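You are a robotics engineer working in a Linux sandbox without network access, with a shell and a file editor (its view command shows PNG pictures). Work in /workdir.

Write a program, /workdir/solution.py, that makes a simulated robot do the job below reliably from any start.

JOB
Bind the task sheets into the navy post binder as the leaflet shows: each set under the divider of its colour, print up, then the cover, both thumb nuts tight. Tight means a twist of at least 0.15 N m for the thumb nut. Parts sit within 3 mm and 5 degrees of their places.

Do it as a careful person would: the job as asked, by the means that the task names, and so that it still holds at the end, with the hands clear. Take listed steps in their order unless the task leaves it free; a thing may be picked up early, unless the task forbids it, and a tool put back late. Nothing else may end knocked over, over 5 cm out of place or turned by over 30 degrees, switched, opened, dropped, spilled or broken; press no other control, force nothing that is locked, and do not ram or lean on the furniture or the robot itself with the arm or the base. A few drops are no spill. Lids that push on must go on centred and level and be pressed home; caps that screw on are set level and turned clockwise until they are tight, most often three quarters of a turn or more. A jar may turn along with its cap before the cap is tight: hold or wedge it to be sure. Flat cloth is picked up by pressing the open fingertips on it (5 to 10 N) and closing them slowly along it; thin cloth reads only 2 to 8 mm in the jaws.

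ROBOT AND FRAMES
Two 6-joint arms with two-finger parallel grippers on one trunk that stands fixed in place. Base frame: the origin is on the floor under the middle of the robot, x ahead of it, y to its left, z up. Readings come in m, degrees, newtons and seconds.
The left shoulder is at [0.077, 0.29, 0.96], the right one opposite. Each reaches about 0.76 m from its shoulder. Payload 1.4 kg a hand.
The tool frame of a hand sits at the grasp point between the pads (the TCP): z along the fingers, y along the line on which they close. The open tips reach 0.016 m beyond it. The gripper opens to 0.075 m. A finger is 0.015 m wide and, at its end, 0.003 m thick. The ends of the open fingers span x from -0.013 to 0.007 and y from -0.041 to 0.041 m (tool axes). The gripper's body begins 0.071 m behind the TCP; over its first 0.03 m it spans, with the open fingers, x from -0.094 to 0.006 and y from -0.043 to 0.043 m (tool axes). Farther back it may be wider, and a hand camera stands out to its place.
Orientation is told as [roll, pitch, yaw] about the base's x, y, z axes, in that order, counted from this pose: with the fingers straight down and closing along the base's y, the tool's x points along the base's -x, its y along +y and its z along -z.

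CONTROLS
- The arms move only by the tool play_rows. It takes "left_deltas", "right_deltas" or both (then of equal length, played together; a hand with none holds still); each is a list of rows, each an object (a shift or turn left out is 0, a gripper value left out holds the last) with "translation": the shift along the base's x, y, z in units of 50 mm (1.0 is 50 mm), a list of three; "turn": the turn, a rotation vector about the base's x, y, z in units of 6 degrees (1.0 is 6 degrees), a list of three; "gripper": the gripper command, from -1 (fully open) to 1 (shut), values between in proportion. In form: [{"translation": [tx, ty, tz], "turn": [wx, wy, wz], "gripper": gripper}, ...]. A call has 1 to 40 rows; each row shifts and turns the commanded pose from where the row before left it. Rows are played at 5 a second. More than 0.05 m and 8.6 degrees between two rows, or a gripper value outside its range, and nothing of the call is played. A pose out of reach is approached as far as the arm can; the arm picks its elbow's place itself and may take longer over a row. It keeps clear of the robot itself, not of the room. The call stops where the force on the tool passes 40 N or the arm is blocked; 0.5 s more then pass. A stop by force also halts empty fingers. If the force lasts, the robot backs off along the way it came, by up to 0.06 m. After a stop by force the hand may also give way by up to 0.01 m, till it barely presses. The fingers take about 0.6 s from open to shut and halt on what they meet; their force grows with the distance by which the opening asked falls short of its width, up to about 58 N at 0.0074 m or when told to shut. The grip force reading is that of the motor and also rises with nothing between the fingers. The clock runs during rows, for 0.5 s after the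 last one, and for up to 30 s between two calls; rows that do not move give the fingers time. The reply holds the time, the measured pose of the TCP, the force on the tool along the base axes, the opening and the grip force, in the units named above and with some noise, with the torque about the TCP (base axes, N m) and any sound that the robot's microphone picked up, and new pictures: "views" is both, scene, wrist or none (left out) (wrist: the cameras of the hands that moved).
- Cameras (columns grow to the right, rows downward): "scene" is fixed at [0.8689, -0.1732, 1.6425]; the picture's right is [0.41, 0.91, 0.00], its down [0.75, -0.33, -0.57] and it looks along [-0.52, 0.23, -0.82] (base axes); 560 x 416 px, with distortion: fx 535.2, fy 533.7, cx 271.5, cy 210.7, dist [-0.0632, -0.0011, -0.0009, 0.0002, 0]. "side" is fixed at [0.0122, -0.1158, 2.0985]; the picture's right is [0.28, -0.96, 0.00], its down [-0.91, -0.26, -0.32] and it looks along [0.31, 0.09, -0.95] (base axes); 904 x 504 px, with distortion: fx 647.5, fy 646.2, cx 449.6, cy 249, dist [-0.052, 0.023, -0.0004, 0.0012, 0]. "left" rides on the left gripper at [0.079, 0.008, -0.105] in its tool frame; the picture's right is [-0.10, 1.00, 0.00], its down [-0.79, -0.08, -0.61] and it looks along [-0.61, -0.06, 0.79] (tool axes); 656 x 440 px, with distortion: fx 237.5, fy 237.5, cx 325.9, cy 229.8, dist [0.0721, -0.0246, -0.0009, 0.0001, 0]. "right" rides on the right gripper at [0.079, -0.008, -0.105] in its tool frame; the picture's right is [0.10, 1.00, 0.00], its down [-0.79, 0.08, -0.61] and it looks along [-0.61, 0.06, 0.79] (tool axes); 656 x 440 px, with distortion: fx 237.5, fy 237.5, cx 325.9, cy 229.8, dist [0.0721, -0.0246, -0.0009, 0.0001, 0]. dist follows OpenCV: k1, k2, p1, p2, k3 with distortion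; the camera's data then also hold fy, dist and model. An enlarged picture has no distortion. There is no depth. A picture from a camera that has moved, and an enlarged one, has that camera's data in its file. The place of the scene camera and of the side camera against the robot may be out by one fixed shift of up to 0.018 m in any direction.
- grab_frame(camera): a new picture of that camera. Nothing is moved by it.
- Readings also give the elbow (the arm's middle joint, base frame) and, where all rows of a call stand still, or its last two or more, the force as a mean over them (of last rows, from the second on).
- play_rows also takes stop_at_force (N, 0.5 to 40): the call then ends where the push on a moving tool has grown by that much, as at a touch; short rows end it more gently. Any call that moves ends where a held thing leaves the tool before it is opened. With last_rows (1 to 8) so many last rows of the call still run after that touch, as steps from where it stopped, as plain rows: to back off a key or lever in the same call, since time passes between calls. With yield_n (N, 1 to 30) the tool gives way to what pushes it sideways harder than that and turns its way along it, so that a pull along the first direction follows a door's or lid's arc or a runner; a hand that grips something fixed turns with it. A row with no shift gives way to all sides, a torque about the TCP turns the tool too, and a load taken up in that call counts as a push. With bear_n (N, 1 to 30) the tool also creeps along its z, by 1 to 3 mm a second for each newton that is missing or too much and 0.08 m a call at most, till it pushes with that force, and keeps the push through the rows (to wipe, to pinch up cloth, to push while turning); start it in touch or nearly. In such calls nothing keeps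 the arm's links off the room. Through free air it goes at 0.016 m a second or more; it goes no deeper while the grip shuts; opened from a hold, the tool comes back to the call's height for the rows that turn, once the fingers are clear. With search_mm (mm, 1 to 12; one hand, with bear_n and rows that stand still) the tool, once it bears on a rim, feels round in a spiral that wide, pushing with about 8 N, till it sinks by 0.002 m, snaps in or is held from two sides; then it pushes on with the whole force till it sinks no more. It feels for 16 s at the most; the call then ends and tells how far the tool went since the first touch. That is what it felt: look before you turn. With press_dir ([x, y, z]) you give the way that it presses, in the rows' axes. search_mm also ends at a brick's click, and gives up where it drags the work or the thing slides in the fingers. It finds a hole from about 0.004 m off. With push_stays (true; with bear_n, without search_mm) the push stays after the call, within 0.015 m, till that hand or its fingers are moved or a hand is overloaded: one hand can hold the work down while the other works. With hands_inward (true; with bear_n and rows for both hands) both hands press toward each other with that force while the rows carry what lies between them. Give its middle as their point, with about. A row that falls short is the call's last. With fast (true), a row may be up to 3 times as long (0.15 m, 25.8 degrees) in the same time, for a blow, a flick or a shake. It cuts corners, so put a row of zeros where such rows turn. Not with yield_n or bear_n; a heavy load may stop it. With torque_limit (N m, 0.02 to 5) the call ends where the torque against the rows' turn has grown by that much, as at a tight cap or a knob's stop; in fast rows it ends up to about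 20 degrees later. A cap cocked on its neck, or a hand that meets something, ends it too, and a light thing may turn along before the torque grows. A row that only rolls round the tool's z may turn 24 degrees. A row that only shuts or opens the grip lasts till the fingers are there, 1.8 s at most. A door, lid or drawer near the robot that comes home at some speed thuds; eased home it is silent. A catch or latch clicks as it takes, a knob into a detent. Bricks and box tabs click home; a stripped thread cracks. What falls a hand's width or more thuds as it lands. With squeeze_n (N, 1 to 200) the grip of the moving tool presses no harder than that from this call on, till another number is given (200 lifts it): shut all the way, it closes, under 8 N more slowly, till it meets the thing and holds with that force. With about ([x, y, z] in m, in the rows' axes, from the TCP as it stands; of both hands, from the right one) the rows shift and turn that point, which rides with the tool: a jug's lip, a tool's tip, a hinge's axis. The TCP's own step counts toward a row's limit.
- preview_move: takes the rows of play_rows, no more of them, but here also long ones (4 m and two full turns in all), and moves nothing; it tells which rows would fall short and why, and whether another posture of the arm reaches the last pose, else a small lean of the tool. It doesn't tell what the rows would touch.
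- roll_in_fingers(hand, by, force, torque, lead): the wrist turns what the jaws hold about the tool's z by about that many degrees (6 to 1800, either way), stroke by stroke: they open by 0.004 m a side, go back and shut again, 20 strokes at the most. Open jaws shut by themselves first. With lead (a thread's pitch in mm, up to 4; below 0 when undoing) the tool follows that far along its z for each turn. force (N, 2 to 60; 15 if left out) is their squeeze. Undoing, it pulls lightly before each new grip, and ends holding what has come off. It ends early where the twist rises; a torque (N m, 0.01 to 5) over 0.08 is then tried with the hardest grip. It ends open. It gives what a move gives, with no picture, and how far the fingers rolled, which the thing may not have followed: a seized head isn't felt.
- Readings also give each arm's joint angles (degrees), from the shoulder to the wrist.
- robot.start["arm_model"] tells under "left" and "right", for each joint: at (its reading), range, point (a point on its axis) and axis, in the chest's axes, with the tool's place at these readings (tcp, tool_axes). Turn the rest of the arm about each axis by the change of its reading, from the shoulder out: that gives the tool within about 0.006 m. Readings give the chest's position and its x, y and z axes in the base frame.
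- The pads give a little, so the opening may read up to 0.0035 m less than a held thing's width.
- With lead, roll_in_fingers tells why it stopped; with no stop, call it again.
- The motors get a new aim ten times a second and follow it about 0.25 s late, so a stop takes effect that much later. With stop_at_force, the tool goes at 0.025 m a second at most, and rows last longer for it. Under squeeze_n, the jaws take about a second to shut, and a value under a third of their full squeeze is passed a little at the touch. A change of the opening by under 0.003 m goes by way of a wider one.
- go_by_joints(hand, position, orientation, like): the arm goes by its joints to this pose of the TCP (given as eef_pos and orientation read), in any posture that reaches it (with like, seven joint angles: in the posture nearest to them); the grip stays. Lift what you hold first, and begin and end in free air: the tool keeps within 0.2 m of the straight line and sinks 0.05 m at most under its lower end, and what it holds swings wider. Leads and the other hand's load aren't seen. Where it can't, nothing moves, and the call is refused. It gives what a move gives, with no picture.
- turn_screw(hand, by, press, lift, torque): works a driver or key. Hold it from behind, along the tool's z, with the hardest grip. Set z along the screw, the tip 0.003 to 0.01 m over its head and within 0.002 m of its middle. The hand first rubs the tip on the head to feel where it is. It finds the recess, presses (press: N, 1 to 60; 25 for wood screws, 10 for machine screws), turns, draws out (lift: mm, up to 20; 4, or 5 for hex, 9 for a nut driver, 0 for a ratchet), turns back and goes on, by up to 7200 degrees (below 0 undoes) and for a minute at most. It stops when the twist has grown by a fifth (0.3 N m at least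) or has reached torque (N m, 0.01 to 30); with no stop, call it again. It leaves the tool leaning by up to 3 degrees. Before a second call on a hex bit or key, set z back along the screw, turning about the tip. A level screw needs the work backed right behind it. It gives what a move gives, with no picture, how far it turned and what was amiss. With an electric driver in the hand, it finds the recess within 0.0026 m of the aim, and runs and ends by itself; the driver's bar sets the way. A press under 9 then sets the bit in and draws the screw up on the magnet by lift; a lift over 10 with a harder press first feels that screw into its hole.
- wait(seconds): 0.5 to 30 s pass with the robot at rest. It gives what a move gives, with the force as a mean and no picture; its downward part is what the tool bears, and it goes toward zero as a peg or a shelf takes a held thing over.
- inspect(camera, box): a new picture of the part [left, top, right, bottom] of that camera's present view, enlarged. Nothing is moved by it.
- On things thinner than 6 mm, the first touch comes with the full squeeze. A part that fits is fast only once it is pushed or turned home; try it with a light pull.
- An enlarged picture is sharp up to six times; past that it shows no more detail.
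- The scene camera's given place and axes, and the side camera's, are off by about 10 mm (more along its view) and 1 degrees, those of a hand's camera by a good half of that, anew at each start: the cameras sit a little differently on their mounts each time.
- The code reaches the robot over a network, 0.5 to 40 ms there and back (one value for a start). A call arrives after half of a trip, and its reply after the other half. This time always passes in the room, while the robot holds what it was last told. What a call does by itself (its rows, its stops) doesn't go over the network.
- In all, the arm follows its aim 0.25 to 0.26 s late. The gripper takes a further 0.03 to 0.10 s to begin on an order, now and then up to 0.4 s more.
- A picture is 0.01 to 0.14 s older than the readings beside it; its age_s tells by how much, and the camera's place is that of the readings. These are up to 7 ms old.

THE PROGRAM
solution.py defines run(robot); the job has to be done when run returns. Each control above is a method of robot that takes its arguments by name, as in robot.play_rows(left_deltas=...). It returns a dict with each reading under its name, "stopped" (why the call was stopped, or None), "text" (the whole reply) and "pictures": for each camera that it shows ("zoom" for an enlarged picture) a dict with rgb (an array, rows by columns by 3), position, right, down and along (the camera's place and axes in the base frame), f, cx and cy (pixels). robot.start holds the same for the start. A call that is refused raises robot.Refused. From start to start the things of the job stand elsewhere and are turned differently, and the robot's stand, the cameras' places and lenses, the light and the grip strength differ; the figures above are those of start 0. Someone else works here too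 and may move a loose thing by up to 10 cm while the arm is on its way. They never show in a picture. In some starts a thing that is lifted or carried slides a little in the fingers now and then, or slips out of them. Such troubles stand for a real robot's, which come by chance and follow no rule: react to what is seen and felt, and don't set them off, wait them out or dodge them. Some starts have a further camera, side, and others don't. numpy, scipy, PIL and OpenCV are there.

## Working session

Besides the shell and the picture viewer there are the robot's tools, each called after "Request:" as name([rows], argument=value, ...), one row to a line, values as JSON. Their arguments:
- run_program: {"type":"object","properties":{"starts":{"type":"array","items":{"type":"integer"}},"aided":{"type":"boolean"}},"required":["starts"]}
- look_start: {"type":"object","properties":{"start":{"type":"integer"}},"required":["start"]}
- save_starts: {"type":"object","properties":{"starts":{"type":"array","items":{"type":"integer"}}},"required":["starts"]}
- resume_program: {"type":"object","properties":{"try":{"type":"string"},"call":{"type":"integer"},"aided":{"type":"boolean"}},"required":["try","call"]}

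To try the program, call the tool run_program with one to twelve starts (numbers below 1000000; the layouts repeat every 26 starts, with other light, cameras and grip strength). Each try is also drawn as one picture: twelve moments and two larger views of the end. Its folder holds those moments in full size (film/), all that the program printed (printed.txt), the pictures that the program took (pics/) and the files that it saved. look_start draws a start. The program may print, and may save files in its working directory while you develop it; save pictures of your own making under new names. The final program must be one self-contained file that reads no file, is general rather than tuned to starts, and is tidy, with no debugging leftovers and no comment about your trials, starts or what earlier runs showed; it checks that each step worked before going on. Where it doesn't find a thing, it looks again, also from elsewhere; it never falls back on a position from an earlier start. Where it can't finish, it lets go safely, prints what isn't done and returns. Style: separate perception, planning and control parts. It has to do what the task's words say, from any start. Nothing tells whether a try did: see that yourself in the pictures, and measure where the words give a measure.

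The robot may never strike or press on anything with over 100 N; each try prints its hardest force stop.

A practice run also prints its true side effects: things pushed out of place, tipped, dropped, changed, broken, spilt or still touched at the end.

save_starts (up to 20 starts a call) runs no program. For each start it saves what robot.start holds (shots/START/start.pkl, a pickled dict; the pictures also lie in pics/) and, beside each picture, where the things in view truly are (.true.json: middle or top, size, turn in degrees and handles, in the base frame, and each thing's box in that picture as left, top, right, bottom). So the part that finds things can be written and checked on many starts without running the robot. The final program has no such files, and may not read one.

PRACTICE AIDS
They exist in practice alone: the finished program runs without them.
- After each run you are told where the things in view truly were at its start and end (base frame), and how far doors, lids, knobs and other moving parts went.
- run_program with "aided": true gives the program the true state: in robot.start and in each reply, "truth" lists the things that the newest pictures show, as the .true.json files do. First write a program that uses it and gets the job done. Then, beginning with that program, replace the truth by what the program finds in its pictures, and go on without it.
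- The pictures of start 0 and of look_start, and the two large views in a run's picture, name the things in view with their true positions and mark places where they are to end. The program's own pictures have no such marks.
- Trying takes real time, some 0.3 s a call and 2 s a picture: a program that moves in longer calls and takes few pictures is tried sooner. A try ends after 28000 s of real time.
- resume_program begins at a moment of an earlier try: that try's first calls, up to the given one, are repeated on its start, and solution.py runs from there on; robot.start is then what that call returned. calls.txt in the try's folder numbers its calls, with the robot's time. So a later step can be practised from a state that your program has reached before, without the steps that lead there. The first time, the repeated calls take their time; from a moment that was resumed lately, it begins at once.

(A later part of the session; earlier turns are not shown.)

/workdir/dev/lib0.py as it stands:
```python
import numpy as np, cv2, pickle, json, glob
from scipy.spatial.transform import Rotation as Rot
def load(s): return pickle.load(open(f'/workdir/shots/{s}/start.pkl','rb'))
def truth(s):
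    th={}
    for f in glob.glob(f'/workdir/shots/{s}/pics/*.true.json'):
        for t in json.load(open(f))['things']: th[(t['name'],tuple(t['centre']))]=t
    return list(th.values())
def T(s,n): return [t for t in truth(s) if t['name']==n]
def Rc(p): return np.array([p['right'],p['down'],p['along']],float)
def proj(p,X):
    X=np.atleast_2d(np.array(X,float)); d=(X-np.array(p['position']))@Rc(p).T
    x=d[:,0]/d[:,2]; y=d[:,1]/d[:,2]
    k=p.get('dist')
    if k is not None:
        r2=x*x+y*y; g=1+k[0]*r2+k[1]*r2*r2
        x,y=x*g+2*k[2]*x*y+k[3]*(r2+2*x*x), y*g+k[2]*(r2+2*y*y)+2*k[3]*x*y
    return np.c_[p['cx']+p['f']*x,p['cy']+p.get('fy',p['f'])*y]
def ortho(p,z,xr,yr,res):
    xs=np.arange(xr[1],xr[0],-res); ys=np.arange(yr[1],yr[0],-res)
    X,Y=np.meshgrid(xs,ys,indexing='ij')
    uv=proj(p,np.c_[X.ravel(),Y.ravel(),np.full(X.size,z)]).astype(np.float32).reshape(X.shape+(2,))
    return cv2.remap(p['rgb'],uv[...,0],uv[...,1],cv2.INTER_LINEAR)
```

View /workdir/out/a.jpg

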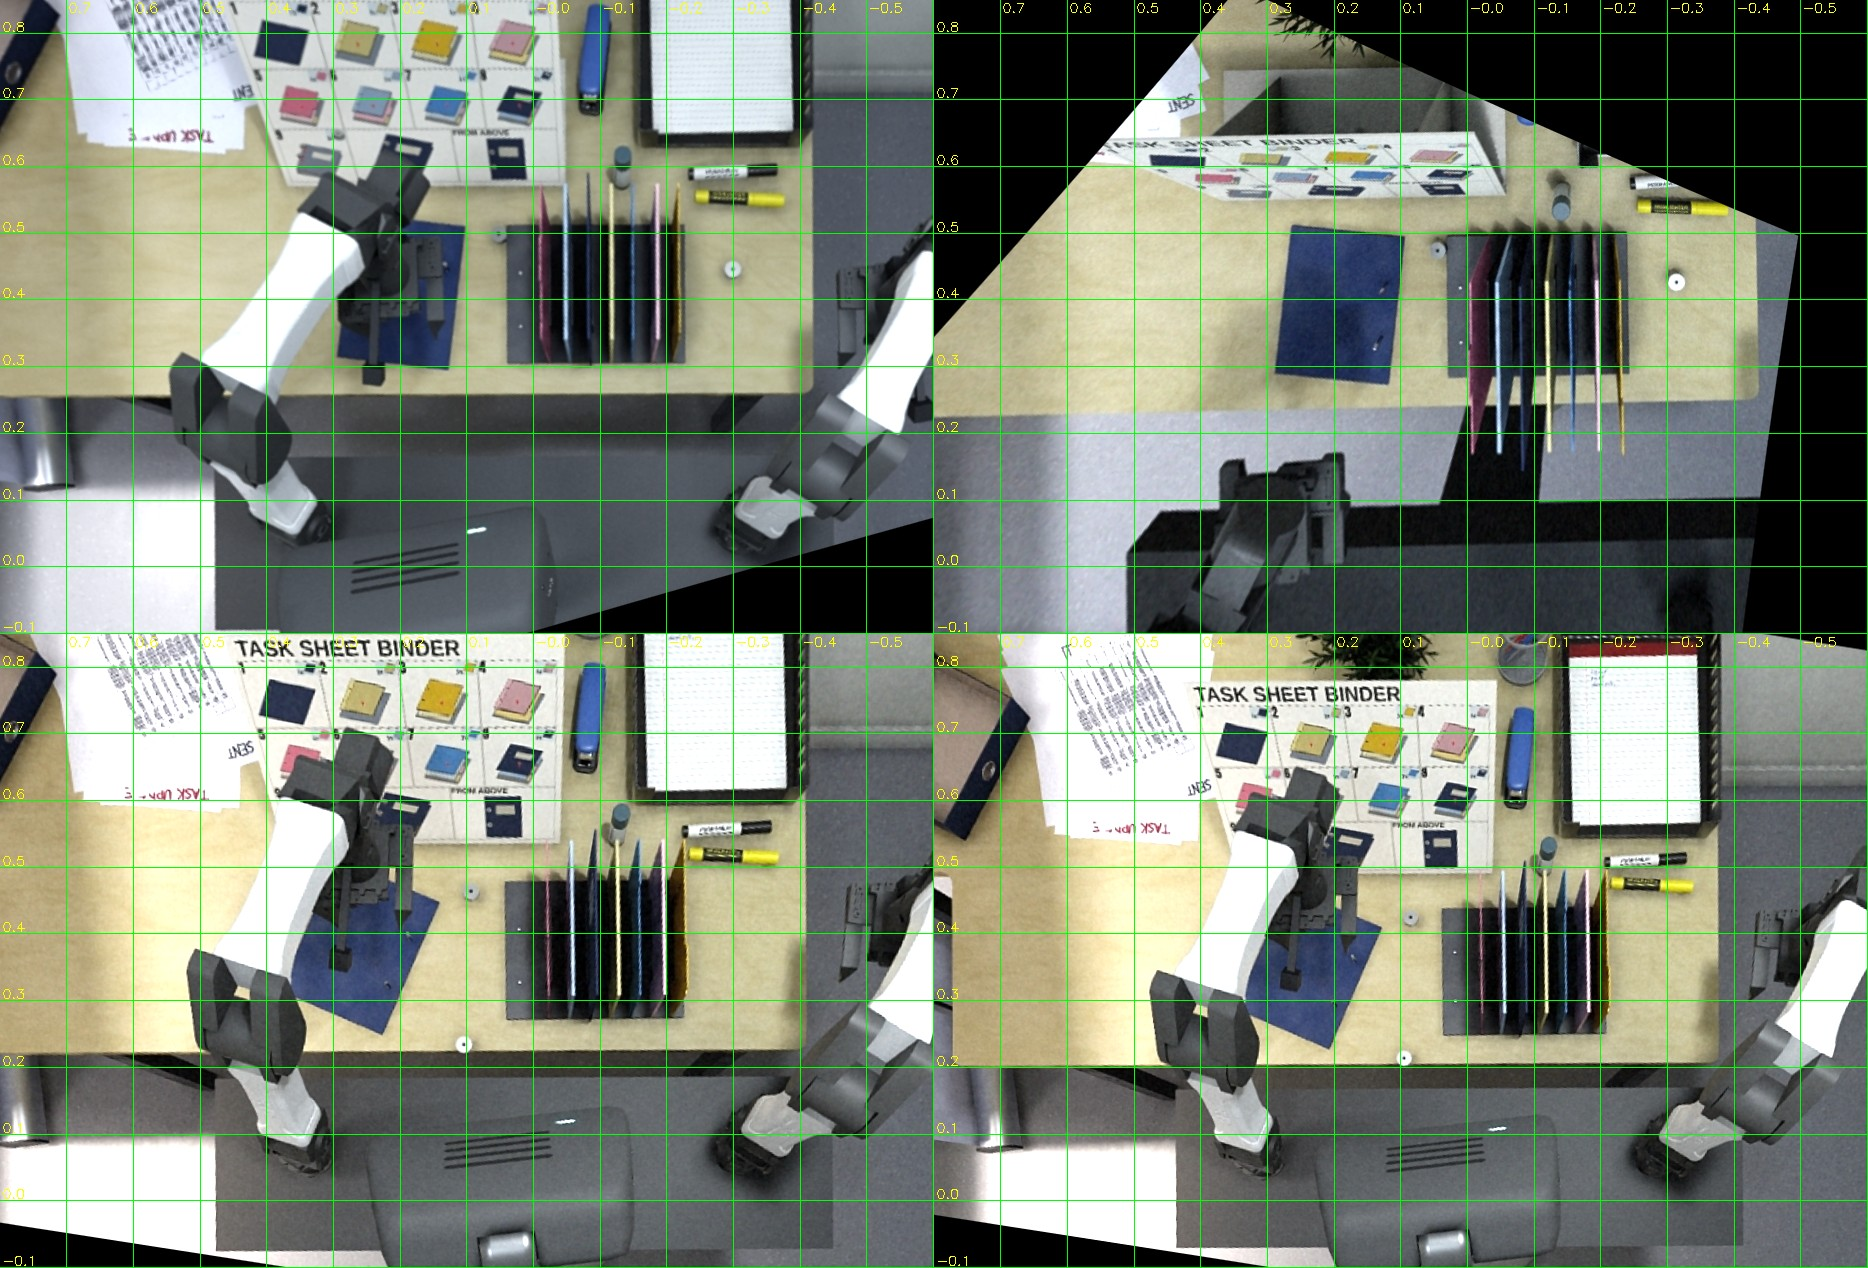

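```bash
cd /workdir/dev; cat > kin0.py <<'E'
from lib0 import *
class Arm:
    def __init__(s,m,chest=(0,0,0.96)):
        idx=[0,1,3,4,5,6]
        s.q0=np.radians(np.array(m['at'])[idx]); s.rng=np.radians(np.array(m['range'])[idx])
        s.p=np.array(m['point'])[idx]+chest; a=np.array(m['axis'])[idx]; s.a=a/np.linalg.norm(a,axis=1)[:,None]
        s.t=np.array(m['tcp'])+chest; s.R=Rot.from_matrix(np.array(m['tool_axes']).T).as_matrix()
    def fk(s,q):
        R=np.eye(3); t=np.zeros(3); P=[];A=[]
        for i in range(6):
            P.append(R@s.p[i]+t); A.append(R@s.a[i])
            Ri=Rot.from_rotvec(s.a[i]*(q[i]-s.q0[i])).as_matrix()
            t=t+R@(s.p[i]-Ri@s.p[i]); R=R@Ri
        return R@s.t+t,R@s.R,np.array(P),np.array(A)
    def ik(s,p,R,q=None):
        q=s.seed(p,R) if q is None else q.copy()
        for i in range(40):
            t,Rq,P,A=s.fk(q)
            e=np.r_[p-t,0.2*Rot.from_matrix(R@Rq.T).as_rotvec()]
            if np.linalg.norm(e)<1e-5: break
            J=np.vstack([np.cross(A,t-P).T,0.2*A.T])
            d=np.linalg.solve(J.T@J+1e-5*np.eye(6),J.T@e); q=q+d*min(1,0.4/np.abs(d).max())
        return q,np.linalg.norm(e)
    def seed(s,p,R):
        q=s.q0.copy(); W=p-0.167*R[:,2]-s.p[0]; W0=s.t-s.p[0]
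        q[0]+=s.a[0][2]*(np.arctan2(W[1],W[0])-np.arctan2(W0[1],W0[0]))
        q[1:5]=np.radians([50,90,0,90]);q[5]=0
        t,Rq,P,A=s.fk(q); best=None
        n=A[1]; z=R[:,2]; u=z-n*(z@n); u/=np.linalg.norm(u)
        z0=Rq[:,2]; q[3]+=np.arctan2(np.cross(z0,u)@n,z0@u)
        t,Rq,P,A=s.fk(q); z0=Rq[:,2]; q[4]+=np.arctan2(np.cross(z0,z)@A[4],z0@z)
        t,Rq,P,A=s.fk(q); z0=Rq[:,0]; q[5]+=np.arctan2(np.cross(z0,R[:,0])@A[5],z0@R[:,0])
        return q
    def margin(s,q): return np.degrees(np.minimum(q-s.rng[:,0],s.rng[:,1]-q)).min()
m=load(0)['arm_model']; L=Arm(m['left']); Rr=Arm(m['right'])
R0=np.diag([-1.,1,-1])
def flatR(h,pitch,phi=0):
    "tool holding a sheet: h = heading from fore edge to spine, pitch down, phi = tool turned toward page top"
    h,pitch,phi=np.radians([h,pitch,phi])
    z=np.array([np.cos(h)*np.cos(pitch),np.sin(h)*np.cos(pitch),-np.sin(pitch)]); x=np.array([-np.sin(h),np.cos(h),0]); y=np.cross(z,x)
    return np.c_[x,y,z]@Rot.from_rotvec([0,-phi,0]).as_matrix()
if __name__=='__main__':
    t,R,P,A=Rr.fk(Rr.q0); print(np.linalg.norm(np.diff(P,axis=0),axis=1), np.linalg.norm(t-P[-1]))
    for nm,arm in (('R',Rr),('L',L)):
      print(nm,'pick')
      for tilt in (0,20,40):
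        for x,y in [(0.47,0.09),(0.42,0.09),(0.47,0.02),(0.47,-0.1),(0.47,-0.345),(0.37,-0.2),(0.32,-0.2)]:
            R=R0@Rot.from_rotvec([0,-np.radians(tilt),0]).as_matrix()
            o=[]
            for z in (0.885,0.95,1.07):
                q,e=arm.ik(np.array([x,y,z]),R); o.append(str(np.round(np.degrees(q)).astype(int)) if e<1e-3 else 'no')
            print(tilt,x,y,o)
    for nm,arm in (('R',Rr),('L',L)):
      print(nm,'place')
      for x,y in [(0.33,0.1),(0.33,0.2),(0.33,0.3),(0.38,0.2),(0.38,0.3),(0.38,0.4),(0.42,0.5)]:
        for h in ((0,20,40,60,80) if nm=='R' else (-60,-40,-20,0,30,60,90)):
            R=flatR(h,10); q,e=arm.ik(np.array([x,y,0.795]),R)
            P=arm.fk(q)[2]
            print(x,y,h,np.round(np.degrees(q)).astype(int) if e<1e-3 else 'no','margin %.0f'%arm.margin(q),'j4',P[3].round(2),'j6',P[5].round(2))
E
python3 kin0.py
```

```text
[0.04551582 0.26397686 0.25226076 0.08381945 0.05302349] 0.13819772067584898
R pick
0 0.47 0.09 ['no', 'no', 'no']
0 0.42 0.09 ['no', 'no', 'no']
0 0.47 0.02 ['no', 'no', 'no']
0 0.47 -0.1 ['[24 59 39 83 90 24]', 'no', 'no']
0 0.47 -0.345 ['[-6 45 64 71 90 -6]', '[-6 45 48 87 90 -6]', 'no']
0 0.37 -0.2 ['[16 24 97 59 90 16]', '[16 21 86 73 90 16]', '[ 16  28  48 104  90  16]']
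0 0.32 -0.2 ['[ 18  14 111  55  90  18]', '[ 18  11 100  70  90  18]', '[18 15 67 98 90 18]']
20 0.47 0.09 ['no', 'no', 'no']
20 0.42 0.09 ['[ 49  63  29  74 105  47]', 'no', 'no']
20 0.47 0.02 ['[ 39  55  45  64 102  37]', 'no', 'no']
20 0.47 -0.1 ['[27 35 80 47 99 25]', '[27 34 67 61 99 25]', 'no']
20 0.47 -0.345 ['[-7 25 96 39 88 -6]', '[-7 22 85 53 88 -6]', '[-7 30 45 85 88 -6]']
20 0.37 -0.2 ['[ 19   7 119  35  96  18]', '[ 19   4 107  50  96  18]', '[19  7 76 78 96 18]']
20 0.32 -0.2 ['[ 22  -3 129  35  97  21]', '[ 22  -6 117  51  97  21]', '[22 -3 87 78 97 21]']
40 0.47 0.09 ['[ 49  52  56  44 119  42]', '[ 49  54  37  60 119  42]', 'no']
40 0.42 0.09 ['[ 54  44  70  40 121  46]', '[ 54  43  57  54 121  46]', 'no']
40 0.47 0.02 ['[ 44  38  81  30 116  36]', '[ 44  36  69  44 116  36]', 'no']
40 0.47 -0.1 ['[ 31  22 106  16 109  24]', '[ 31  18  96  30 109  24]', '[ 31  20  66  58 109  24]']
40 0.47 -0.345 ['[ -8  11 121   8  85  -6]', '[ -8   6 112  23  85  -6]', '[-8  6 84 50 85 -6]']
40 0.37 -0.2 ['[ 23  -6 139   9 104  18]', '[ 23 -12 128  26 104  18]', '[ 23 -11 100  54 104  18]']
40 0.32 -0.2 ['[ 28 -17 147  13 108  22]', '[ 28 -23 135  31 108  22]', '[ 28 -20 106  58 108  22]']
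L pick
0 0.47 0.09 ['[25 61 34 85 90 25]', 'no', 'no']
0 0.42 0.09 ['[27 44 65 71 90 27]', '[27 45 49 86 90 27]', 'no']
0 0.47 0.02 ['no', 'no', 'no']
0 0.47 -0.1 ['no', 'no', 'no']
0 0.47 -0.345 ['no', 'no', 'no']
0 0.37 -0.2 ['no', 'no', 'no']
0 0.32 -0.2 ['no', 'no', 'no']
20 0.47 0.09 ['[28 36 78 48 99 27]', '[28 35 65 62 99 27]', 'no']
20 0.42 0.09 ['[ 31  27  93  43 100  30]', '[ 31  24  81  57 100  30]', '[ 31  34  38  91 100  30]']
20 0.47 0.02 ['[ 35  46  61  56 101  34]', '[ 35  48  43  73 101  34]', 'no']
20 0.47 -0.1 ['no', 'no', 'no']
20 0.47 -0.345 ['no', 'no', 'no']
20 0.37 -0.2 ['no', 'no', 'no']
20 0.32 -0.2 ['no', 'no', 'no']
40 0.47 0.09 ['[ 32  23 105  17 110  26]', '[ 32  19  95  31 110  26]', '[ 32  21  64  59 110  26]']
40 0.42 0.09 ['[ 36  15 115  16 112  29]', '[ 36  10 105  30 112  29]', '[ 36  11  77  58 112  29]']
40 0.47 0.02 ['[ 40  32  91  25 114  32]', '[ 40  29  80  38 114  32]', '[ 40  35  42  70 114  32]']
40 0.47 -0.1 ['[ 50  55  50  46 119  42]', '[ 50  60  26  66 119  42]', 'no']
40 0.47 -0.345 ['no', 'no', 'no']
40 0.37 -0.2 ['no', 'no', 'no']
40 0.32 -0.2 ['[ 70  70  19  74 127  64]', 'no', 'no']
R place
0.33 0.1 0 [ 73  57 122 -56 161 120] margin -2 j4 [ 0.15 -0.    0.86] j6 [0.2  0.06 0.82]
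0.33 0.1 20 [ 67  59 132 -87 136 100] margin 1 j4 [ 0.16 -0.06  0.84] j6 [0.22 0.01 0.82]
0.33 0.1 40 [ 56  61 135 -96 106  93] margin -8 j4 [ 0.19 -0.1   0.84] j6 [ 0.26 -0.02  0.82]
0.33 0.1 60 [ 46  61 132 -93  76  88] margin -5 j4 [ 0.24 -0.12  0.84] j6 [ 0.3  -0.03  0.82]
0.33 0.1 80 [ 39  61 123 -80  50  81] margin 8 j4 [ 0.29 -0.11  0.84] j6 [ 0.35 -0.03  0.82]
0.33 0.2 0 [ 77  65  92 -29 164 127] margin -9 j4 [0.15 0.1  0.87] j6 [0.2  0.16 0.82]
0.33 0.2 20 [ 72  64 108 -65 141 103] margin 15 j4 [0.17 0.03 0.84] j6 [0.22 0.11 0.82]
0.33 0.2 40 [ 64  63 114 -76 114  95] margin 12 j4 [ 0.2  -0.    0.84] j6 [0.26 0.08 0.82]
0.33 0.2 60 [ 56  64 113 -76  86  89] margin 12 j4 [ 0.25 -0.02  0.84] j6 [0.3  0.07 0.82]
0.33 0.2 80 [ 49  66 104 -68  60  84] margin 20 j4 [ 0.3  -0.02  0.84] j6 [0.35 0.07 0.82]
0.33 0.3 0 [ 79  86  43   5 165 132] margin -14 j4 [0.16 0.2  0.87] j6 [0.2  0.26 0.82]
0.33 0.3 20 [ 75  75  75 -43 144 104] margin 14 j4 [0.17 0.13 0.85] j6 [0.22 0.21 0.82]
0.33 0.3 40 [ 69  72  86 -56 119  96] margin 22 j4 [0.21 0.09 0.84] j6 [0.26 0.18 0.82]
0.33 0.3 60 [ 63  72  86 -58  93  90] margin 28 j4 [0.25 0.07 0.84] j6 [0.3  0.17 0.82]
0.33 0.3 80 [ 57  76  76 -51  67  86] margin 32 j4 [0.3  0.07 0.84] j6 [0.35 0.17 0.82]
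0.38 0.2 0 [ 71  68  89 -38 159 117] margin 1 j4 [0.2  0.09 0.86] j6 [0.25 0.16 0.82]
0.38 0.2 20 [ 66  66 103 -64 135 100] margin 18 j4 [0.21 0.04 0.84] j6 [0.27 0.11 0.82]
0.38 0.2 40 [ 58  65 107 -72 108  93] margin 16 j4 [ 0.24 -0.    0.84] j6 [0.31 0.08 0.82]
0.38 0.2 60 [ 51  66 104 -70  81  88] margin 18 j4 [ 0.29 -0.02  0.84] j6 [0.35 0.07 0.82]
0.38 0.2 80 [ 45  69  93 -60  55  83] margin 28 j4 [ 0.34 -0.02  0.84] j6 [0.4  0.07 0.82]
0.38 0.3 0 [ 74  89  38  -4 161 122] margin -4 j4 [0.2  0.2  0.86] j6 [0.25 0.26 0.82]
0.38 0.3 20 [ 70  78  69 -41 139 102] margin 16 j4 [0.22 0.14 0.84] j6 [0.27 0.21 0.82]
0.38 0.3 40 [ 64  75  78 -52 114  94] margin 24 j4 [0.25 0.1  0.84] j6 [0.31 0.18 0.82]
0.38 0.3 60 [ 58  76  76 -52  88  90] margin 28 j4 [0.3  0.07 0.84] j6 [0.35 0.17 0.82]
0.38 0.3 80 [ 52  81  63 -43  63  85] margin 33 j4 [0.35 0.07 0.84] j6 [0.4  0.17 0.82]
0.38 0.4 0 no margin -6 j4 [0.18 0.21 0.88] j6 [0.23 0.27 0.83]
0.38 0.4 20 no margin -4 j4 [0.21 0.2  0.85] j6 [0.26 0.28 0.83]
0.38 0.4 40 no margin -1 j4 [0.25 0.18 0.84] j6 [0.31 0.27 0.82]
0.38 0.4 60 no margin -1 j4 [0.3  0.16 0.84] j6 [0.35 0.26 0.82]
0.38 0.4 80 no margin -4 j4 [0.34 0.14 0.85] j6 [0.38 0.23 0.83]
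0.42 0.5 0 no margin -4 j4 [0.19 0.21 0.89] j6 [0.24 0.27 0.84]
0.42 0.5 20 no margin -4 j4 [0.22 0.2  0.87] j6 [0.27 0.28 0.84]
0.42 0.5 40 no margin -4 j4 [0.25 0.19 0.86] j6 [0.31 0.27 0.84]
0.42 0.5 60 no margin -4 j4 [0.29 0.17 0.86] j6 [0.34 0.26 0.84]
0.42 0.5 80 no margin -4 j4 [0.33 0.15 0.86] j6 [0.37 0.25 0.84]
L place
0.33 0.1 -60 [  28   78  162 -138   59  -96] margin -50 j4 [0.15 0.25 0.84] j6 [0.23 0.19 0.82]
0.33 0.1 -40 [  48   78  161 -138   98  -89] margin -50 j4 [0.13 0.23 0.84] j6 [0.2  0.15 0.82]
0.33 0.1 -20 [  61   68  156 -120  131  -81] margin -32 j4 [0.13 0.18 0.84] j6 [0.19 0.1  0.82]
0.33 0.1 0 [ 66  57 146 -90 155 -68] margin -2 j4 [0.14 0.12 0.85] j6 [0.2  0.06 0.82]
0.33 0.1 30 [ 65  58 102  46 169  26] margin 9 j4 [ 0.22 -0.05  0.89] j6 [ 0.24 -0.    0.82]
0.33 0.1 60 [ 58  85  50 114 150  72] margin -26 j4 [ 0.32 -0.12  0.85] j6 [ 0.3  -0.03  0.82]
0.33 0.1 90 no margin -60 j4 [ 0.4  -0.09  0.85] j6 [ 0.35 -0.    0.83]
0.33 0.2 -60 [  -8   78  166 -129   24 -113] margin -41 j4 [0.14 0.31 0.85] j6 [0.23 0.29 0.82]
0.33 0.2 -40 [  14   97  166 -161   64  -95] margin -73 j4 [0.11 0.29 0.84] j6 [0.2  0.25 0.82]
0.33 0.2 -20 [  40   92  165 -156  110  -86] margin -68 j4 [0.11 0.26 0.84] j6 [0.19 0.2  0.82]
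0.33 0.2 0 [  54   73  161 -128  142  -77] margin -40 j4 [0.12 0.21 0.84] j6 [0.2  0.16 0.82]
0.33 0.2 30 [ 56  46 141 -31 169 -23] margin 9 j4 [0.19 0.1  0.89] j6 [0.24 0.1  0.82]
0.33 0.2 60 [ 49  67  90  85 158  64] margin 3 j4 [ 0.33 -0.01  0.86] j6 [0.3  0.07 0.82]
0.33 0.2 90 [ 40  82  59 113 139  78] margin -25 j4 [ 0.43 -0.01  0.84] j6 [0.37 0.07 0.82]
0.33 0.3 -60 [-39  49 140  31  13 139] margin -21 j4 [0.25 0.45 0.88] j6 [0.23 0.39 0.82]
0.33 0.3 -40 [ -32   81  169 -130   21 -118] margin -42 j4 [0.12 0.34 0.86] j6 [0.2  0.35 0.82]
0.33 0.3 -20 [  -8  104  167 -170   62  -95] margin -82 j4 [0.09 0.3  0.84] j6 [0.19 0.3  0.82]
0.33 0.3 0 [  23   99  166 -164  112  -86] margin -76 j4 [0.1  0.28 0.84] j6 [0.2  0.26 0.82]
0.33 0.3 30 [  39   65  161 -110  157  -66] margin -22 j4 [0.16 0.22 0.86] j6 [0.24 0.2  0.82]
0.33 0.3 60 [ 36  52 121  37 168  31] margin 10 j4 [0.32 0.11 0.89] j6 [0.3  0.17 0.82]
0.33 0.3 90 [ 28  70  86  93 151  72] margin -5 j4 [0.44 0.1  0.85] j6 [0.37 0.17 0.82]
0.38 0.2 -60 [  -6   65  159 -111   26 -111] margin -23 j4 [0.19 0.31 0.85] j6 [0.28 0.29 0.82]
0.38 0.2 -40 [  10   78  162 -139   60  -96] margin -51 j4 [0.15 0.28 0.84] j6 [0.25 0.25 0.82]
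0.38 0.2 -20 [  29   78  161 -138   99  -88] margin -50 j4 [0.15 0.25 0.84] j6 [0.24 0.2  0.82]
0.38 0.2 0 [  43   67  156 -119  132  -81] margin -31 j4 [0.16 0.2  0.84] j6 [0.25 0.16 0.82]
0.38 0.2 30 [ 48  52 139 -61 164 -51] margin 14 j4 [0.22 0.12 0.87] j6 [0.29 0.1  0.82]
0.38 0.2 60 [ 44  70  80  83 163  55] margin 5 j4 [ 0.38 -0.    0.87] j6 [0.35 0.07 0.82]
0.38 0.2 90 [ 36  97  26 131 143  77] margin -43 j4 [ 0.48 -0.01  0.85] j6 [0.42 0.07 0.82]
0.38 0.3 -60 [-31  45 141  -1  10 175] margin -57 j4 [0.27 0.42 0.9 ] j6 [0.28 0.39 0.82]
0.38 0.3 -40 [ -23   70  162 -121   28 -109] margin -33 j4 [0.16 0.34 0.85] j6 [0.25 0.35 0.82]
0.38 0.3 -20 [  -6   84  163 -146   65  -95] margin -58 j4 [0.14 0.31 0.84] j6 [0.24 0.3  0.82]
0.38 0.3 0 [  16   81  162 -143  106  -87] margin -55 j4 [0.15 0.28 0.84] j6 [0.25 0.26 0.82]
0.38 0.3 30 [  31   62  153 -104  149  -73] margin -16 j4 [0.2  0.22 0.85] j6 [0.29 0.2  0.82]
0.38 0.3 60 [ 31  50 119  14 170   4] margin 8 j4 [0.34 0.13 0.9 ] j6 [0.35 0.17 0.82]
0.38 0.3 90 [ 24  77  68 102 154  69] margin -14 j4 [0.49 0.11 0.85] j6 [0.42 0.17 0.82]
0.38 0.4 -60 [-48  61 107  72  20 119] margin -1 j4 [0.3  0.57 0.86] j6 [0.28 0.49 0.82]
0.38 0.4 -40 [-46  46 148 -35  11 202] margin -84 j4 [0.21 0.45 0.89] j6 [0.25 0.45 0.82]
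0.38 0.4 -20 [ -37   70  160 -122   34 -105] margin -34 j4 [0.15 0.37 0.85] j6 [0.24 0.4  0.82]
0.38 0.4 0 [ -20   80  162 -141   71  -94] margin -53 j4 [0.15 0.33 0.84] j6 [0.25 0.36 0.82]
0.38 0.4 30 [   6   70  157 -125  125  -83] margin -37 j4 [0.19 0.29 0.84] j6 [0.29 0.3  0.82]
0.38 0.4 60 [ 13  54 143 -76 160 -60] margin 12 j4 [0.27 0.25 0.86] j6 [0.35 0.27 0.82]
0.38 0.4 90 [ 10  65  89  70 166  45] margin 12 j4 [0.48 0.23 0.88] j6 [0.42 0.27 0.82]
0.42 0.5 -60 [-53  77  68 101  25 112] margin -13 j4 [0.34 0.67 0.85] j6 [0.32 0.59 0.82]
0.42 0.5 -40 [-53  54 109  32  10 164] margin -46 j4 [0.28 0.59 0.9 ] j6 [0.29 0.55 0.82]
0.42 0.5 -20 [ -48   56  142  -82   24 -114] margin 4 j4 [0.21 0.46 0.86] j6 [0.28 0.5  0.82]
0.42 0.5 0 [ -38   63  149 -109   52  -98] margin -21 j4 [0.2  0.41 0.84] j6 [0.29 0.46 0.82]
0.42 0.5 30 [ -18   64  148 -111  101  -88] margin -23 j4 [0.23 0.36 0.84] j6 [0.33 0.4  0.82]
0.42 0.5 60 [ -7  59 135 -87 142 -77] margin 1 j4 [0.31 0.33 0.84] j6 [0.39 0.37 0.82]
0.42 0.5 90 [ -5  57 106  -9 169 -27] margin 9 j4 [0.43 0.33 0.89] j6 [0.46 0.37 0.82]
```

```bash
cd /workdir; cat > dev/ctl0.py <<'E'
from kin0 import *
import time
def pose(r,h):
    return np.array(r[h+'_eef_pos']), Rot.from_euler('xyz',r[h+'_orientation'],degrees=True).as_matrix()@R0
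def joints(r,h): return np.radians(np.array(r[h+'_joint angles'])[[0,1,3,4,5,6]])
def rv(R): return Rot.from_matrix(R).as_rotvec()
def RV(v): return Rot.from_rotvec(v).as_matrix()
class Bot:
    def __init__(s,robot):
        s.robot=robot; s.r=robot.start; s.log=[]; s.pics=[]
        s.arm={h:Arm(robot.start['arm_model'][h]) for h in ('left','right')} if 'arm_model' in robot.start else {'left':L,'right':Rr}
        s.cmd={h:pose(s.r,h) for h in ('left','right')}
    def rec(s,r,tag=''):
        if 'left_eef_pos' in r: s.r=r
        s.log.append(dict(tag=tag,cmd=dict(s.cmd),r={k:v for k,v in r.items() if k!='pictures'},pics={c:{k:v for k,v in p.items() if k!='rgb'} for c,p in r.get('pictures',{}).items()}))
        for c,p in r.get('pictures',{}).items(): s.pics.append(dict(p,cam=c,tag=tag,r={k:v for k,v in s.r.items() if k!='pictures'},truth=r.get('truth')))
        if r.get('stopped'): print('STOP',tag,r['stopped'])
        return r
    def path(s,h,poses,tag='',grip=None,**kw):
        rows=[]; p,R=s.cmd[h]
        for p1,R1 in poses:
            d=p1-p; w=rv(R1@R.T); n=max(1,int(np.ceil(max(np.linalg.norm(d)/kw.get('step',0.025),np.degrees(np.linalg.norm(w))/6))))
            for i in range(n):
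                rows.append({'translation':list(d/n/0.05),'turn':list(np.degrees(w)/n/6)})
                if grip is not None: rows[-1]['gripper']=grip
            p,R=p1,R1
        kw.pop('step',None)
        s.cmd[h]=(p,R)
        for i in range(0,len(rows),40): r=s.rec(s.robot.play_rows(**{h+'_deltas':rows[i:i+40]},**kw),tag)
        return r
    def shift(s,h,d,w=(0,0,0),**kw):
        p,R=s.cmd[h]; return s.path(h,[(p+np.array(d),RV(np.array(w))@R)],**kw)
    def jmove(s,h,p,R,**kw):
        a=s.arm[h]; q0=a.ik(*s.cmd[h],joints(s.r,h))[0]; q1,e=a.ik(np.array(p),R)
        if e>1e-3 or a.margin(q1)<0: print('UNREACH',np.degrees(q1).round(),e)
        n=int(np.ceil(np.degrees(np.abs(q1-q0).max())/4))+1
        return s.path(h,[a.fk(q0+(q1-q0)*k/n)[:2] for k in range(1,n+1)],**kw)
    def settle(s,h,p,R,n=2,**kw):
        for i in range(n):
            pm,Rm=pose(s.r,h); s.shift(h,np.array(p)-pm,rv(R@Rm.T),**kw)
        pm,Rm=pose(s.r,h); print('settle',h,((pm-p)*1e3).round(1),np.degrees(rv(Rm@R.T)).round(2))
    def grip(s,h,w,**kw):
        return s.rec(s.robot.play_rows(**{h+'_deltas':[{'gripper':float(np.clip(1-2*w/0.075,-1,1))}]},**kw),'grip')
    def grab(s,c,tag=''): return s.rec(s.robot.grab_frame(camera=c),tag)['pictures'][c]
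    def zoom(s,c,pic,X,rad,tag=''):
        u=proj(pic,X)[0]; r=rad*pic['f']/((np.array(X)-pic['position'])@pic['along']); H,W=pic['rgb'].shape[:2]
        b=[max(0,int(u[0]-r*W/H)),max(0,int(u[1]-r)),min(W,int(u[0]+r*W/H)),min(H,int(u[1]+r))]
        return s.rec(s.robot.inspect(camera=c,box=b),tag+'@'+c)['pictures']['zoom']
    def save(s,n='log.pkl'): pickle.dump(dict(log=s.log,pics=s.pics,start={k:v for k,v in s.robot.start.items()}),open(n,'wb'))
    def show(s,h,tag=''):
        r=s.r; p,R=pose(r,h); print(tag,r['clock'],p,r[h+'_orientation'],'lag',((p-s.cmd[h][0])*1e3).round(1),np.degrees(rv(R@s.cmd[h][1].T)).round(1),np.degrees(joints(r,h)).round(1),'F',r[h+'_ft_force'],r[h+'_wrist_torque'],r[h+'_opening'],r[h+'_grip_force'])
E
cat > solution.py <<'E'
import sys,os; sys.path.insert(0,'/workdir/dev')
from ctl0 import *
def run(robot):
    print(os.getcwd())
    b=Bot(robot); S=robot.start['pictures']
    b.jmove('left',[0.3,0.5,1.0],R0); b.show('left')
    print(b.r['text'])
    b.jmove('right',[0.28,-0.1,1.08],R0); b.show('right')
    b.jmove('right',[0.33,0.27,0.95],flatR(40,10)); b.show('right')
    b.shift('right',[0,0,-0.08]); b.show('right')
    b.grip('right',0.02); b.show('right')
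    sd=b.grab('side'); sc=b.grab('scene'); b.grab('right'); b.grab('left')
    b.zoom('side',sd,[0.28,0.2,0.87],0.12); b.zoom('scene',sc,[0.28,0.18,0.87],0.14)
    for ax in range(3):
        for sg,n in ((1,6),(-1,12),(1,6)):
            for i in range(n):
                d=np.zeros(3); d[ax]=sg*0.002; b.shift('right',d); b.show('right',f'{ax}{sg:+d}')
    b.save()
E
```

```text
(no output)
```

Request:
run_program(starts=[2])

```text
start 2: the program ran to its end; ended at 70 s after 83 calls; force stops 2, the hardest at 59 N; side effects: binder admin set is still touched; binder it divider is still touched; binder hr set is still touched; picture: runs/004_start2/film.png
truly, at the start (base frame, m): navy post binder middle [0.424, 0.223, 0.767], turned 160.0 degrees; yellow task sheet set middle [0.413, -0.12, 0.83], turned -75.0 degrees; yellow divider middle [0.414, -0.212, 0.837], turned 90.0 degrees; pink task sheet set middle [0.413, -0.182, 0.83], turned -75.0 degrees; pink divider middle [0.413, -0.026, 0.837], turned 90.0 degrees; blue task sheet set middle [0.413, -0.058, 0.83], turned -75.0 degrees; blue divider middle [0.413, -0.15, 0.837], turned 90.0 degrees; navy binder cover middle [0.413, -0.089, 0.841], turned -76.0 degrees; thumb nut middle [0.497, 0.005, 0.763], turned -168.0 degrees; thumb nut middle [0.345, -0.268, 0.757], turned 48.0 degrees; desk sorter middle [0.413, -0.097, 0.776], turned -90.0 degrees; binder leaflet middle [0.672, 0.172, 0.883], turned -90.0 degrees; highlighter cap middle [0.559, -0.361, 0.759], turned 178.0 degrees; glue stick cap middle [0.59, -0.14, 0.831], turned -90.0 degrees; highlighter middle [0.562, -0.313, 0.759], turned 177.0 degrees; glue stick middle [0.59, -0.14, 0.793], turned -90.0 degrees
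truly, at the end (base frame, m): navy post binder middle [0.424, 0.223, 0.767], turned 160.0 degrees; yellow task sheet set middle [0.429, -0.083, 0.831], turned -85.0 degrees; yellow divider middle [0.429, -0.175, 0.837], turned -90.0 degrees; pink task sheet set middle [0.437, -0.139, 0.836], turned 53.0 degrees; pink divider middle [0.429, 0.012, 0.838], turned -89.0 degrees; blue task sheet set middle [0.429, -0.019, 0.831], turned -88.0 degrees; blue divider middle [0.43, -0.113, 0.837], turned -87.0 degrees; navy binder cover middle [0.429, -0.049, 0.841], turned -88.0 degrees; thumb nut middle [0.514, 0.045, 0.764], turned -168.0 degrees; thumb nut middle [0.345, -0.268, 0.757], turned 48.0 degrees; desk sorter middle [0.429, -0.057, 0.776], turned -90.0 degrees; glue stick cap middle [0.59, -0.14, 0.831], turned -90.0 degrees; glue stick middle [0.59, -0.14, 0.793], turned -90.0 degrees; highlighter middle [0.562, -0.313, 0.759], turned 177.0 degrees; marker pen middle [0.602, -0.303, 0.759], turned 3.0 degrees; stapler arm middle [0.766, -0.1, 0.791], turned to -0.0 degrees (shut 0.0, open 9.0)
truly, parts that move: stapler arm turns from 0 (shut) to 9 (open) degrees: -0 at the start, -0 to -0 on the way, -0 at the end
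  0.8949] [22.3, -44.6, -22.4] lag [ 133.3 -380.1   24.9] [-67.6  -0.6   1.9] [ 27.5  12.8 122.5  -2.5 104.6  34.3] F [-3.3, 3.0, 15.5] [-2.6, 0.49, 0.12] 0.0614 60.2
2-1 62.5 [ 0.4634 -0.1099  0.8937] [22.2, -44.8, -22.3] lag [ 133.4 -379.9   25.7] [-67.8  -0.7   1.8] [ 27.6  13.  122.6  -2.8 104.8  34.2] F [-5.1, 3.7, 17.8] [-2.78, 0.5, -0.02] 0.0614 60.4
2-1 63.2 [ 0.4636 -0.1097  0.8932] [22.3, -45.0, -22.4] lag [ 133.6 -379.7   27.2] [-67.8  -0.9   1.7] [ 27.7  13.  122.8  -3.2 104.9  34.1] F [-5.0, 6.2, 20.5] [-3.06, 0.83, -0.14] 0.0616 59.8
2-1 63.9 [ 0.4642 -0.11    0.8921] [22.3, -45.0, -22.4] lag [ 134.2 -380.    28.1] [-67.8  -0.9   1.7] [ 27.6  13.2 122.9  -3.5 104.9  34.1] F [-9.4, 5.7, 24.5] [-3.24, 0.83, -0.39] 0.0616 59.6
2-1 64.6 [ 0.4642 -0.11    0.8898] [22.3, -45.0, -22.3] lag [ 134.2 -380.    27.8] [-67.8  -0.9   1.8] [ 27.6  13.5 123.1  -4.  104.9  34.1] F [-9.7, 6.2, 25.4] [-3.41, 0.99, -0.51] 0.0617 59.7
2-1 65.3 [ 0.4642 -0.11    0.8878] [22.2, -45.0, -22.3] lag [ 134.2 -380.    27.8] [-67.9  -0.9   1.7] [ 27.6  13.7 123.2  -4.3 104.9  34.1] F [-9.5, 6.4, 26.5] [-3.51, 1.17, -0.61] 0.0619 60.0
2-1 66.1 [ 0.464  -0.1097  0.8863] [22.3, -45.0, -22.3] lag [ 134.  -379.7   28.3] [-67.8  -0.9   1.8] [ 27.6  14.  123.5  -4.8 104.9  34.1] F [-11.0, 6.3, 27.7] [-3.53, 1.13, -0.69] 0.0621 60.1
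2+1 66.8 [ 0.4645 -0.1091  0.8884] [22.6, -45.2, -22.6] lag [ 134.5 -379.1   28.4] [-67.7  -1.1   1.5] [ 27.7  13.7 123.4  -4.8 105.   34.2] F [-11.0, 5.3, 25.5] [-3.42, 1.04, -0.61] 0.0623 59.9
2+1 67.5 [ 0.4654 -0.109   0.8904] [22.9, -45.4, -22.9] lag [ 135.4 -379.    28.4] [-67.6  -1.3   1.3] [ 27.7  13.5 123.3  -4.8 105.   34.2] F [-13.2, 4.7, 23.0] [-3.25, 0.35, -0.6] 0.0625 59.9
2+1 68.2 [ 0.4658 -0.1089  0.8906] [23.0, -45.3, -23.0] lag [ 135.8 -378.9   26.6] [-67.5  -1.2   1.3] [ 27.7  13.6 123.2  -4.7 105.   34.3] F [-14.3, 2.3, 20.3] [-2.64, -0.27, -0.32] 0.0627 59.7
2+1 68.9 [ 0.4659 -0.1086  0.8915] [23.2, -45.2, -23.2] lag [ 135.9 -378.6   25.5] [-67.3  -1.2   1.3] [ 27.6  13.6 123.   -4.5 105.   34.4] F [-10.9, 5.6, 15.3] [-2.71, -0.35, -0.44] 0.0627 60.3
2+1 69.7 [ 0.4659 -0.1084  0.892 ] [23.3, -45.2, -23.4] lag [ 135.9 -378.4   24. ] [-67.2  -1.1   1.1] [ 27.7  13.5 123.   -4.4 105.   34.5] F [-8.8, 6.2, 11.2] [-2.6, -0.44, -0.34] 0.0629 60.1
2+1 70.4 [ 0.466  -0.1085  0.8927] [23.4, -45.2, -23.5] lag [ 136.  -378.5   22.7] [-67.2  -1.1   1.1] [ 27.6  13.4 123.   -4.3 104.9  34.6] F [-4.2, 6.7, 9.0] [-2.39, -0.52, -0.21] 0.0629 59.9
```

```bash
cd /workdir; head -42 runs/004_start2/printed.txt | cut -c1-260; ls runs/004_start2 runs/004_start2/film
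```

```text
/workdir/runs/004_start2
 4.2 [0.3004 0.4996 1.0012] [0.3, 0.2, 0.3] lag [ 0.4 -0.4  1.2] [0.3 0.2 0.3] [-34.9  17.   80.3  82.7  90.3 -34.6] F [-1.5, -0.7, -2.2] [0.08, -0.03, 0.01] 0.075 0.0
clock: 4.2
left_eef_pos: [0.3004, 0.4996, 1.0012]
left_orientation: [0.3, 0.2, 0.3]
left_ft_force: [-1.5, -0.7, -2.2]
left_wrist_torque: [0.08, -0.03, 0.01]
left_opening: 0.075
left_grip_force: 0.0
left_joint angles: [-34.9, 17.0, 0.0, 80.3, 82.7, 90.3, -34.6]
left_elbow: [0.1399, 0.3551, 1.213]
right_eef_pos: [0.2654, -0.4594, 0.9947]
right_orientation: [-0.5, 0.1, -0.3]
right_ft_force: [1.0, -0.8, 0.4]
right_wrist_torque: [-0.02, -0.01, -0.03]
right_opening: 0.075
right_grip_force: 0.1
right_joint angles: [-32.4, 5.1, 0.0, 96.0, 78.7, 90.5, -32.1]
right_elbow: [0.0971, -0.3229, 1.2229]
left joints allow a turn about the tool's z of: [80.0, -160.0]
chest position: [-0.0001, -0.0002, 0.9601]
chest axes: [[1.0, 0.0, 0.0], [0.0, 1.0, 0.0], [0.0, 0.0, 1.0]]
UNREACH [ 37.  19.  59. 102.  90.  37.] 5.5311279535181116e-08
 6.5 [ 0.3313 -0.3171  1.0317] [-0.1, -0.5, 0.2] lag [  51.3 -217.1  -48.3] [-0.1 -0.5  0.2] [-3.  10.2 81.5 87.7 90.1 -3.2] F [-4.5, 0.7, -4.0] [0.04, -0.03, 0.01] 0.075 0.1
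STOP  stopped in row 25 (right hand): the force on the tool passed its limit at 51 N (the readings are from after the stop); the commanded pose is now the measured one
 11.9 [ 0.455  -0.1018  0.8884] [28.1, -37.9, -30.0] lag [ 125.  -371.8  -61.6] [-60.7   5.1   0.9] [ 27.2  13.  122.6  -0.5 101.5  42.6] F [-1.2, -2.1, 16.8] [-1.05, 2.55, -0.1] 0.075 0.8
STOP  stopped in row 2 (right hand): the force on the tool passed its limit at 59 N (the readings are from after the stop); the commanded pose is now the measured one
 12.8 [ 0.4548 -0.1031  0.8886] [28.7, -37.8, -30.5] lag [ 124.8 -373.1   18.6] [-60.2   5.    0.7] [ 26.9  12.8 123.1  -1.  101.2  42.7] F [2.6, -1.3, 15.6] [-0.95, 2.74, 0.07] 0.0752 0.7
 18.3 [ 0.4565 -0.1041  0.8903] [27.1, -39.2, -28.7] lag [ 126.5 -374.1   20.3] [-62.    4.1   1.1] [ 27.2  12.9 122.5  -0.5 102.1  41. ] F [4.8, 2.8, 21.3] [-2.26, 3.81, -0.3] 0.0699 59.6
0+1 19.2 [ 0.4571 -0.1049  0.8902] [26.9, -39.3, -28.5] lag [ 125.1 -374.9   20.2] [-62.2   4.    1.1] [ 27.1  13.  122.3  -0.4 102.2  40.8] F [-1.5, 0.1, 20.3] [-1.98, 2.97, -0.3] 0.0697 60.1
0+1 19.9 [ 0.4576 -0.105   0.8901] [26.5, -39.3, -28.1] lag [ 123.6 -375.    20.1] [-62.5   4.1   1.3] [ 27.   13.2 122.1  -0.2 102.1  40.5] F [-7.1, -1.0, 20.6] [-1.61, 1.86, -0.24] 0.0695 59.9
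0+1 20.6 [ 0.4597 -0.1053  0.8903] [24.9, -40.4, -25.2] lag [ 123.7 -375.3   20.3] [-64.1   2.7   2.7] [ 27.   13.5 121.4   0.  102.   38. ] F [-12.6, -4.1, 19.1] [-1.48, 0.73, 0.14] 0.0673 60.2
0+1 21.4 [ 0.4608 -0.1058  0.8903] [24.1, -40.6, -23.9] lag [ 122.8 -375.8   20.3] [-64.8   2.3   3.5] [ 26.9  13.8 121.    0.3 101.7  36.9] F [-18.8, -3.3, 18.6] [-1.04, -0.47, 0.32] 0.0665 59.9
0+1 22.1 [ 0.4612 -0.1061  0.8899] [23.8, -40.6, -23.3] lag [ 121.2 -376.1   19.9] [-65.    2.2   3.9] [ 26.7  13.9 120.9   0.3 101.4  36.4] F [-17.9, -4.6, 21.8] [-1.22, -0.22, 0.41] 0.0661 60.0
0+1 22.8 [ 0.4614 -0.1058  0.8885] [23.3, -40.5, -22.7] lag [ 119.4 -375.8   18.5] [-65.3   2.3   4.3] [ 26.7  14.3 120.5   0.7 101.3  36.1] F [-19.4, -6.0, 21.6] [-1.01, -0.41, 0.55] 0.0659 60.0
0-1 23.5 [ 0.4617 -0.1058  0.8898] [23.5, -40.8, -22.6] lag [ 121.7 -375.8   19.8] [-65.3   1.8   4.3] [ 26.7  14.  120.7   0.4 101.3  35.9] F [-13.3, -2.8, 23.9] [-1.42, -0.01, 0.52] 0.0655 59.6
0-1 24.2 [ 0.4617 -0.1057  0.8906] [23.7, -41.4, -22.7] lag [ 123.7 -375.7   20.6] [-65.4   1.3   3.9] [ 26.9  13.7 121.2  -0.4 101.5  35.6] F [-9.5, 0.1, 19.7] [-1.72, 0.2, 0.43] 0.0654 60.4
0-1 25.0 [ 0.4617 -0.1056  0.8907] [23.8, -41.8, -22.7] lag [ 125.7 -375.6   20.7] [-65.5   0.9   3.8] [ 27.   13.6 121.6  -1.  101.7  35.5] F [-7.5, 1.6, 19.2] [-1.73, 0.19, 0.45] 0.0652 60.0
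0-1 25.7 [ 0.4616 -0.1053  0.8911] [23.9, -42.3, -22.8] lag [ 127.6 -375.3   21.1] [-65.6   0.5   3.5] [ 27.1  13.5 121.9  -1.6 102.1  35.4] F [-3.8, 2.5, 15.9] [-1.76, 0.14, 0.48] 0.0652 60.2
0-1 26.4 [ 0.4613 -0.1051  0.8916] [24.0, -42.6, -22.8] lag [ 129.3 -375.1   21.6] [-65.7   0.2   3.4] [ 27.3  13.3 122.2  -2.1 102.3  35.3] F [-1.6, 2.3, 13.7] [-1.8, 0.17, 0.5] 0.065 60.3
0-1 27.1 [ 0.4611 -0.105   0.8919] [24.3, -43.3, -23.1] lag [ 131.1 -375.    21.9] [-65.8  -0.4   2.8] [ 27.5  13.1 122.9  -3.1 102.8  35.2] F [2.0, 3.7, 9.8] [-2.0, 0.27, 0.43] 0.0648 60.4
0-1 27.8 [ 0.4611 -0.1051  0.892 ] [24.4, -43.7, -23.2] lag [ 133.1 -375.1   22. ] [-65.9  -0.8   2.6] [ 27.6  12.9 123.3  -3.7 103.1  35.1] F [3.3, 4.2, 10.4] [-2.15, 0.33, 0.36] 0.0648 59.4
runs/004_start2:
calls.txt
film
film.png
log.pkl
pics
printed.txt
solution.py

runs/004_start2/film:
00_0s.png
01_7s.png
02_18s.png
03_18s.png
04_24s.png
05_34s.png
06_39s.png
07_49s.png
08_54s.png
09_59s.png
10_69s.png
11_70s.png
```

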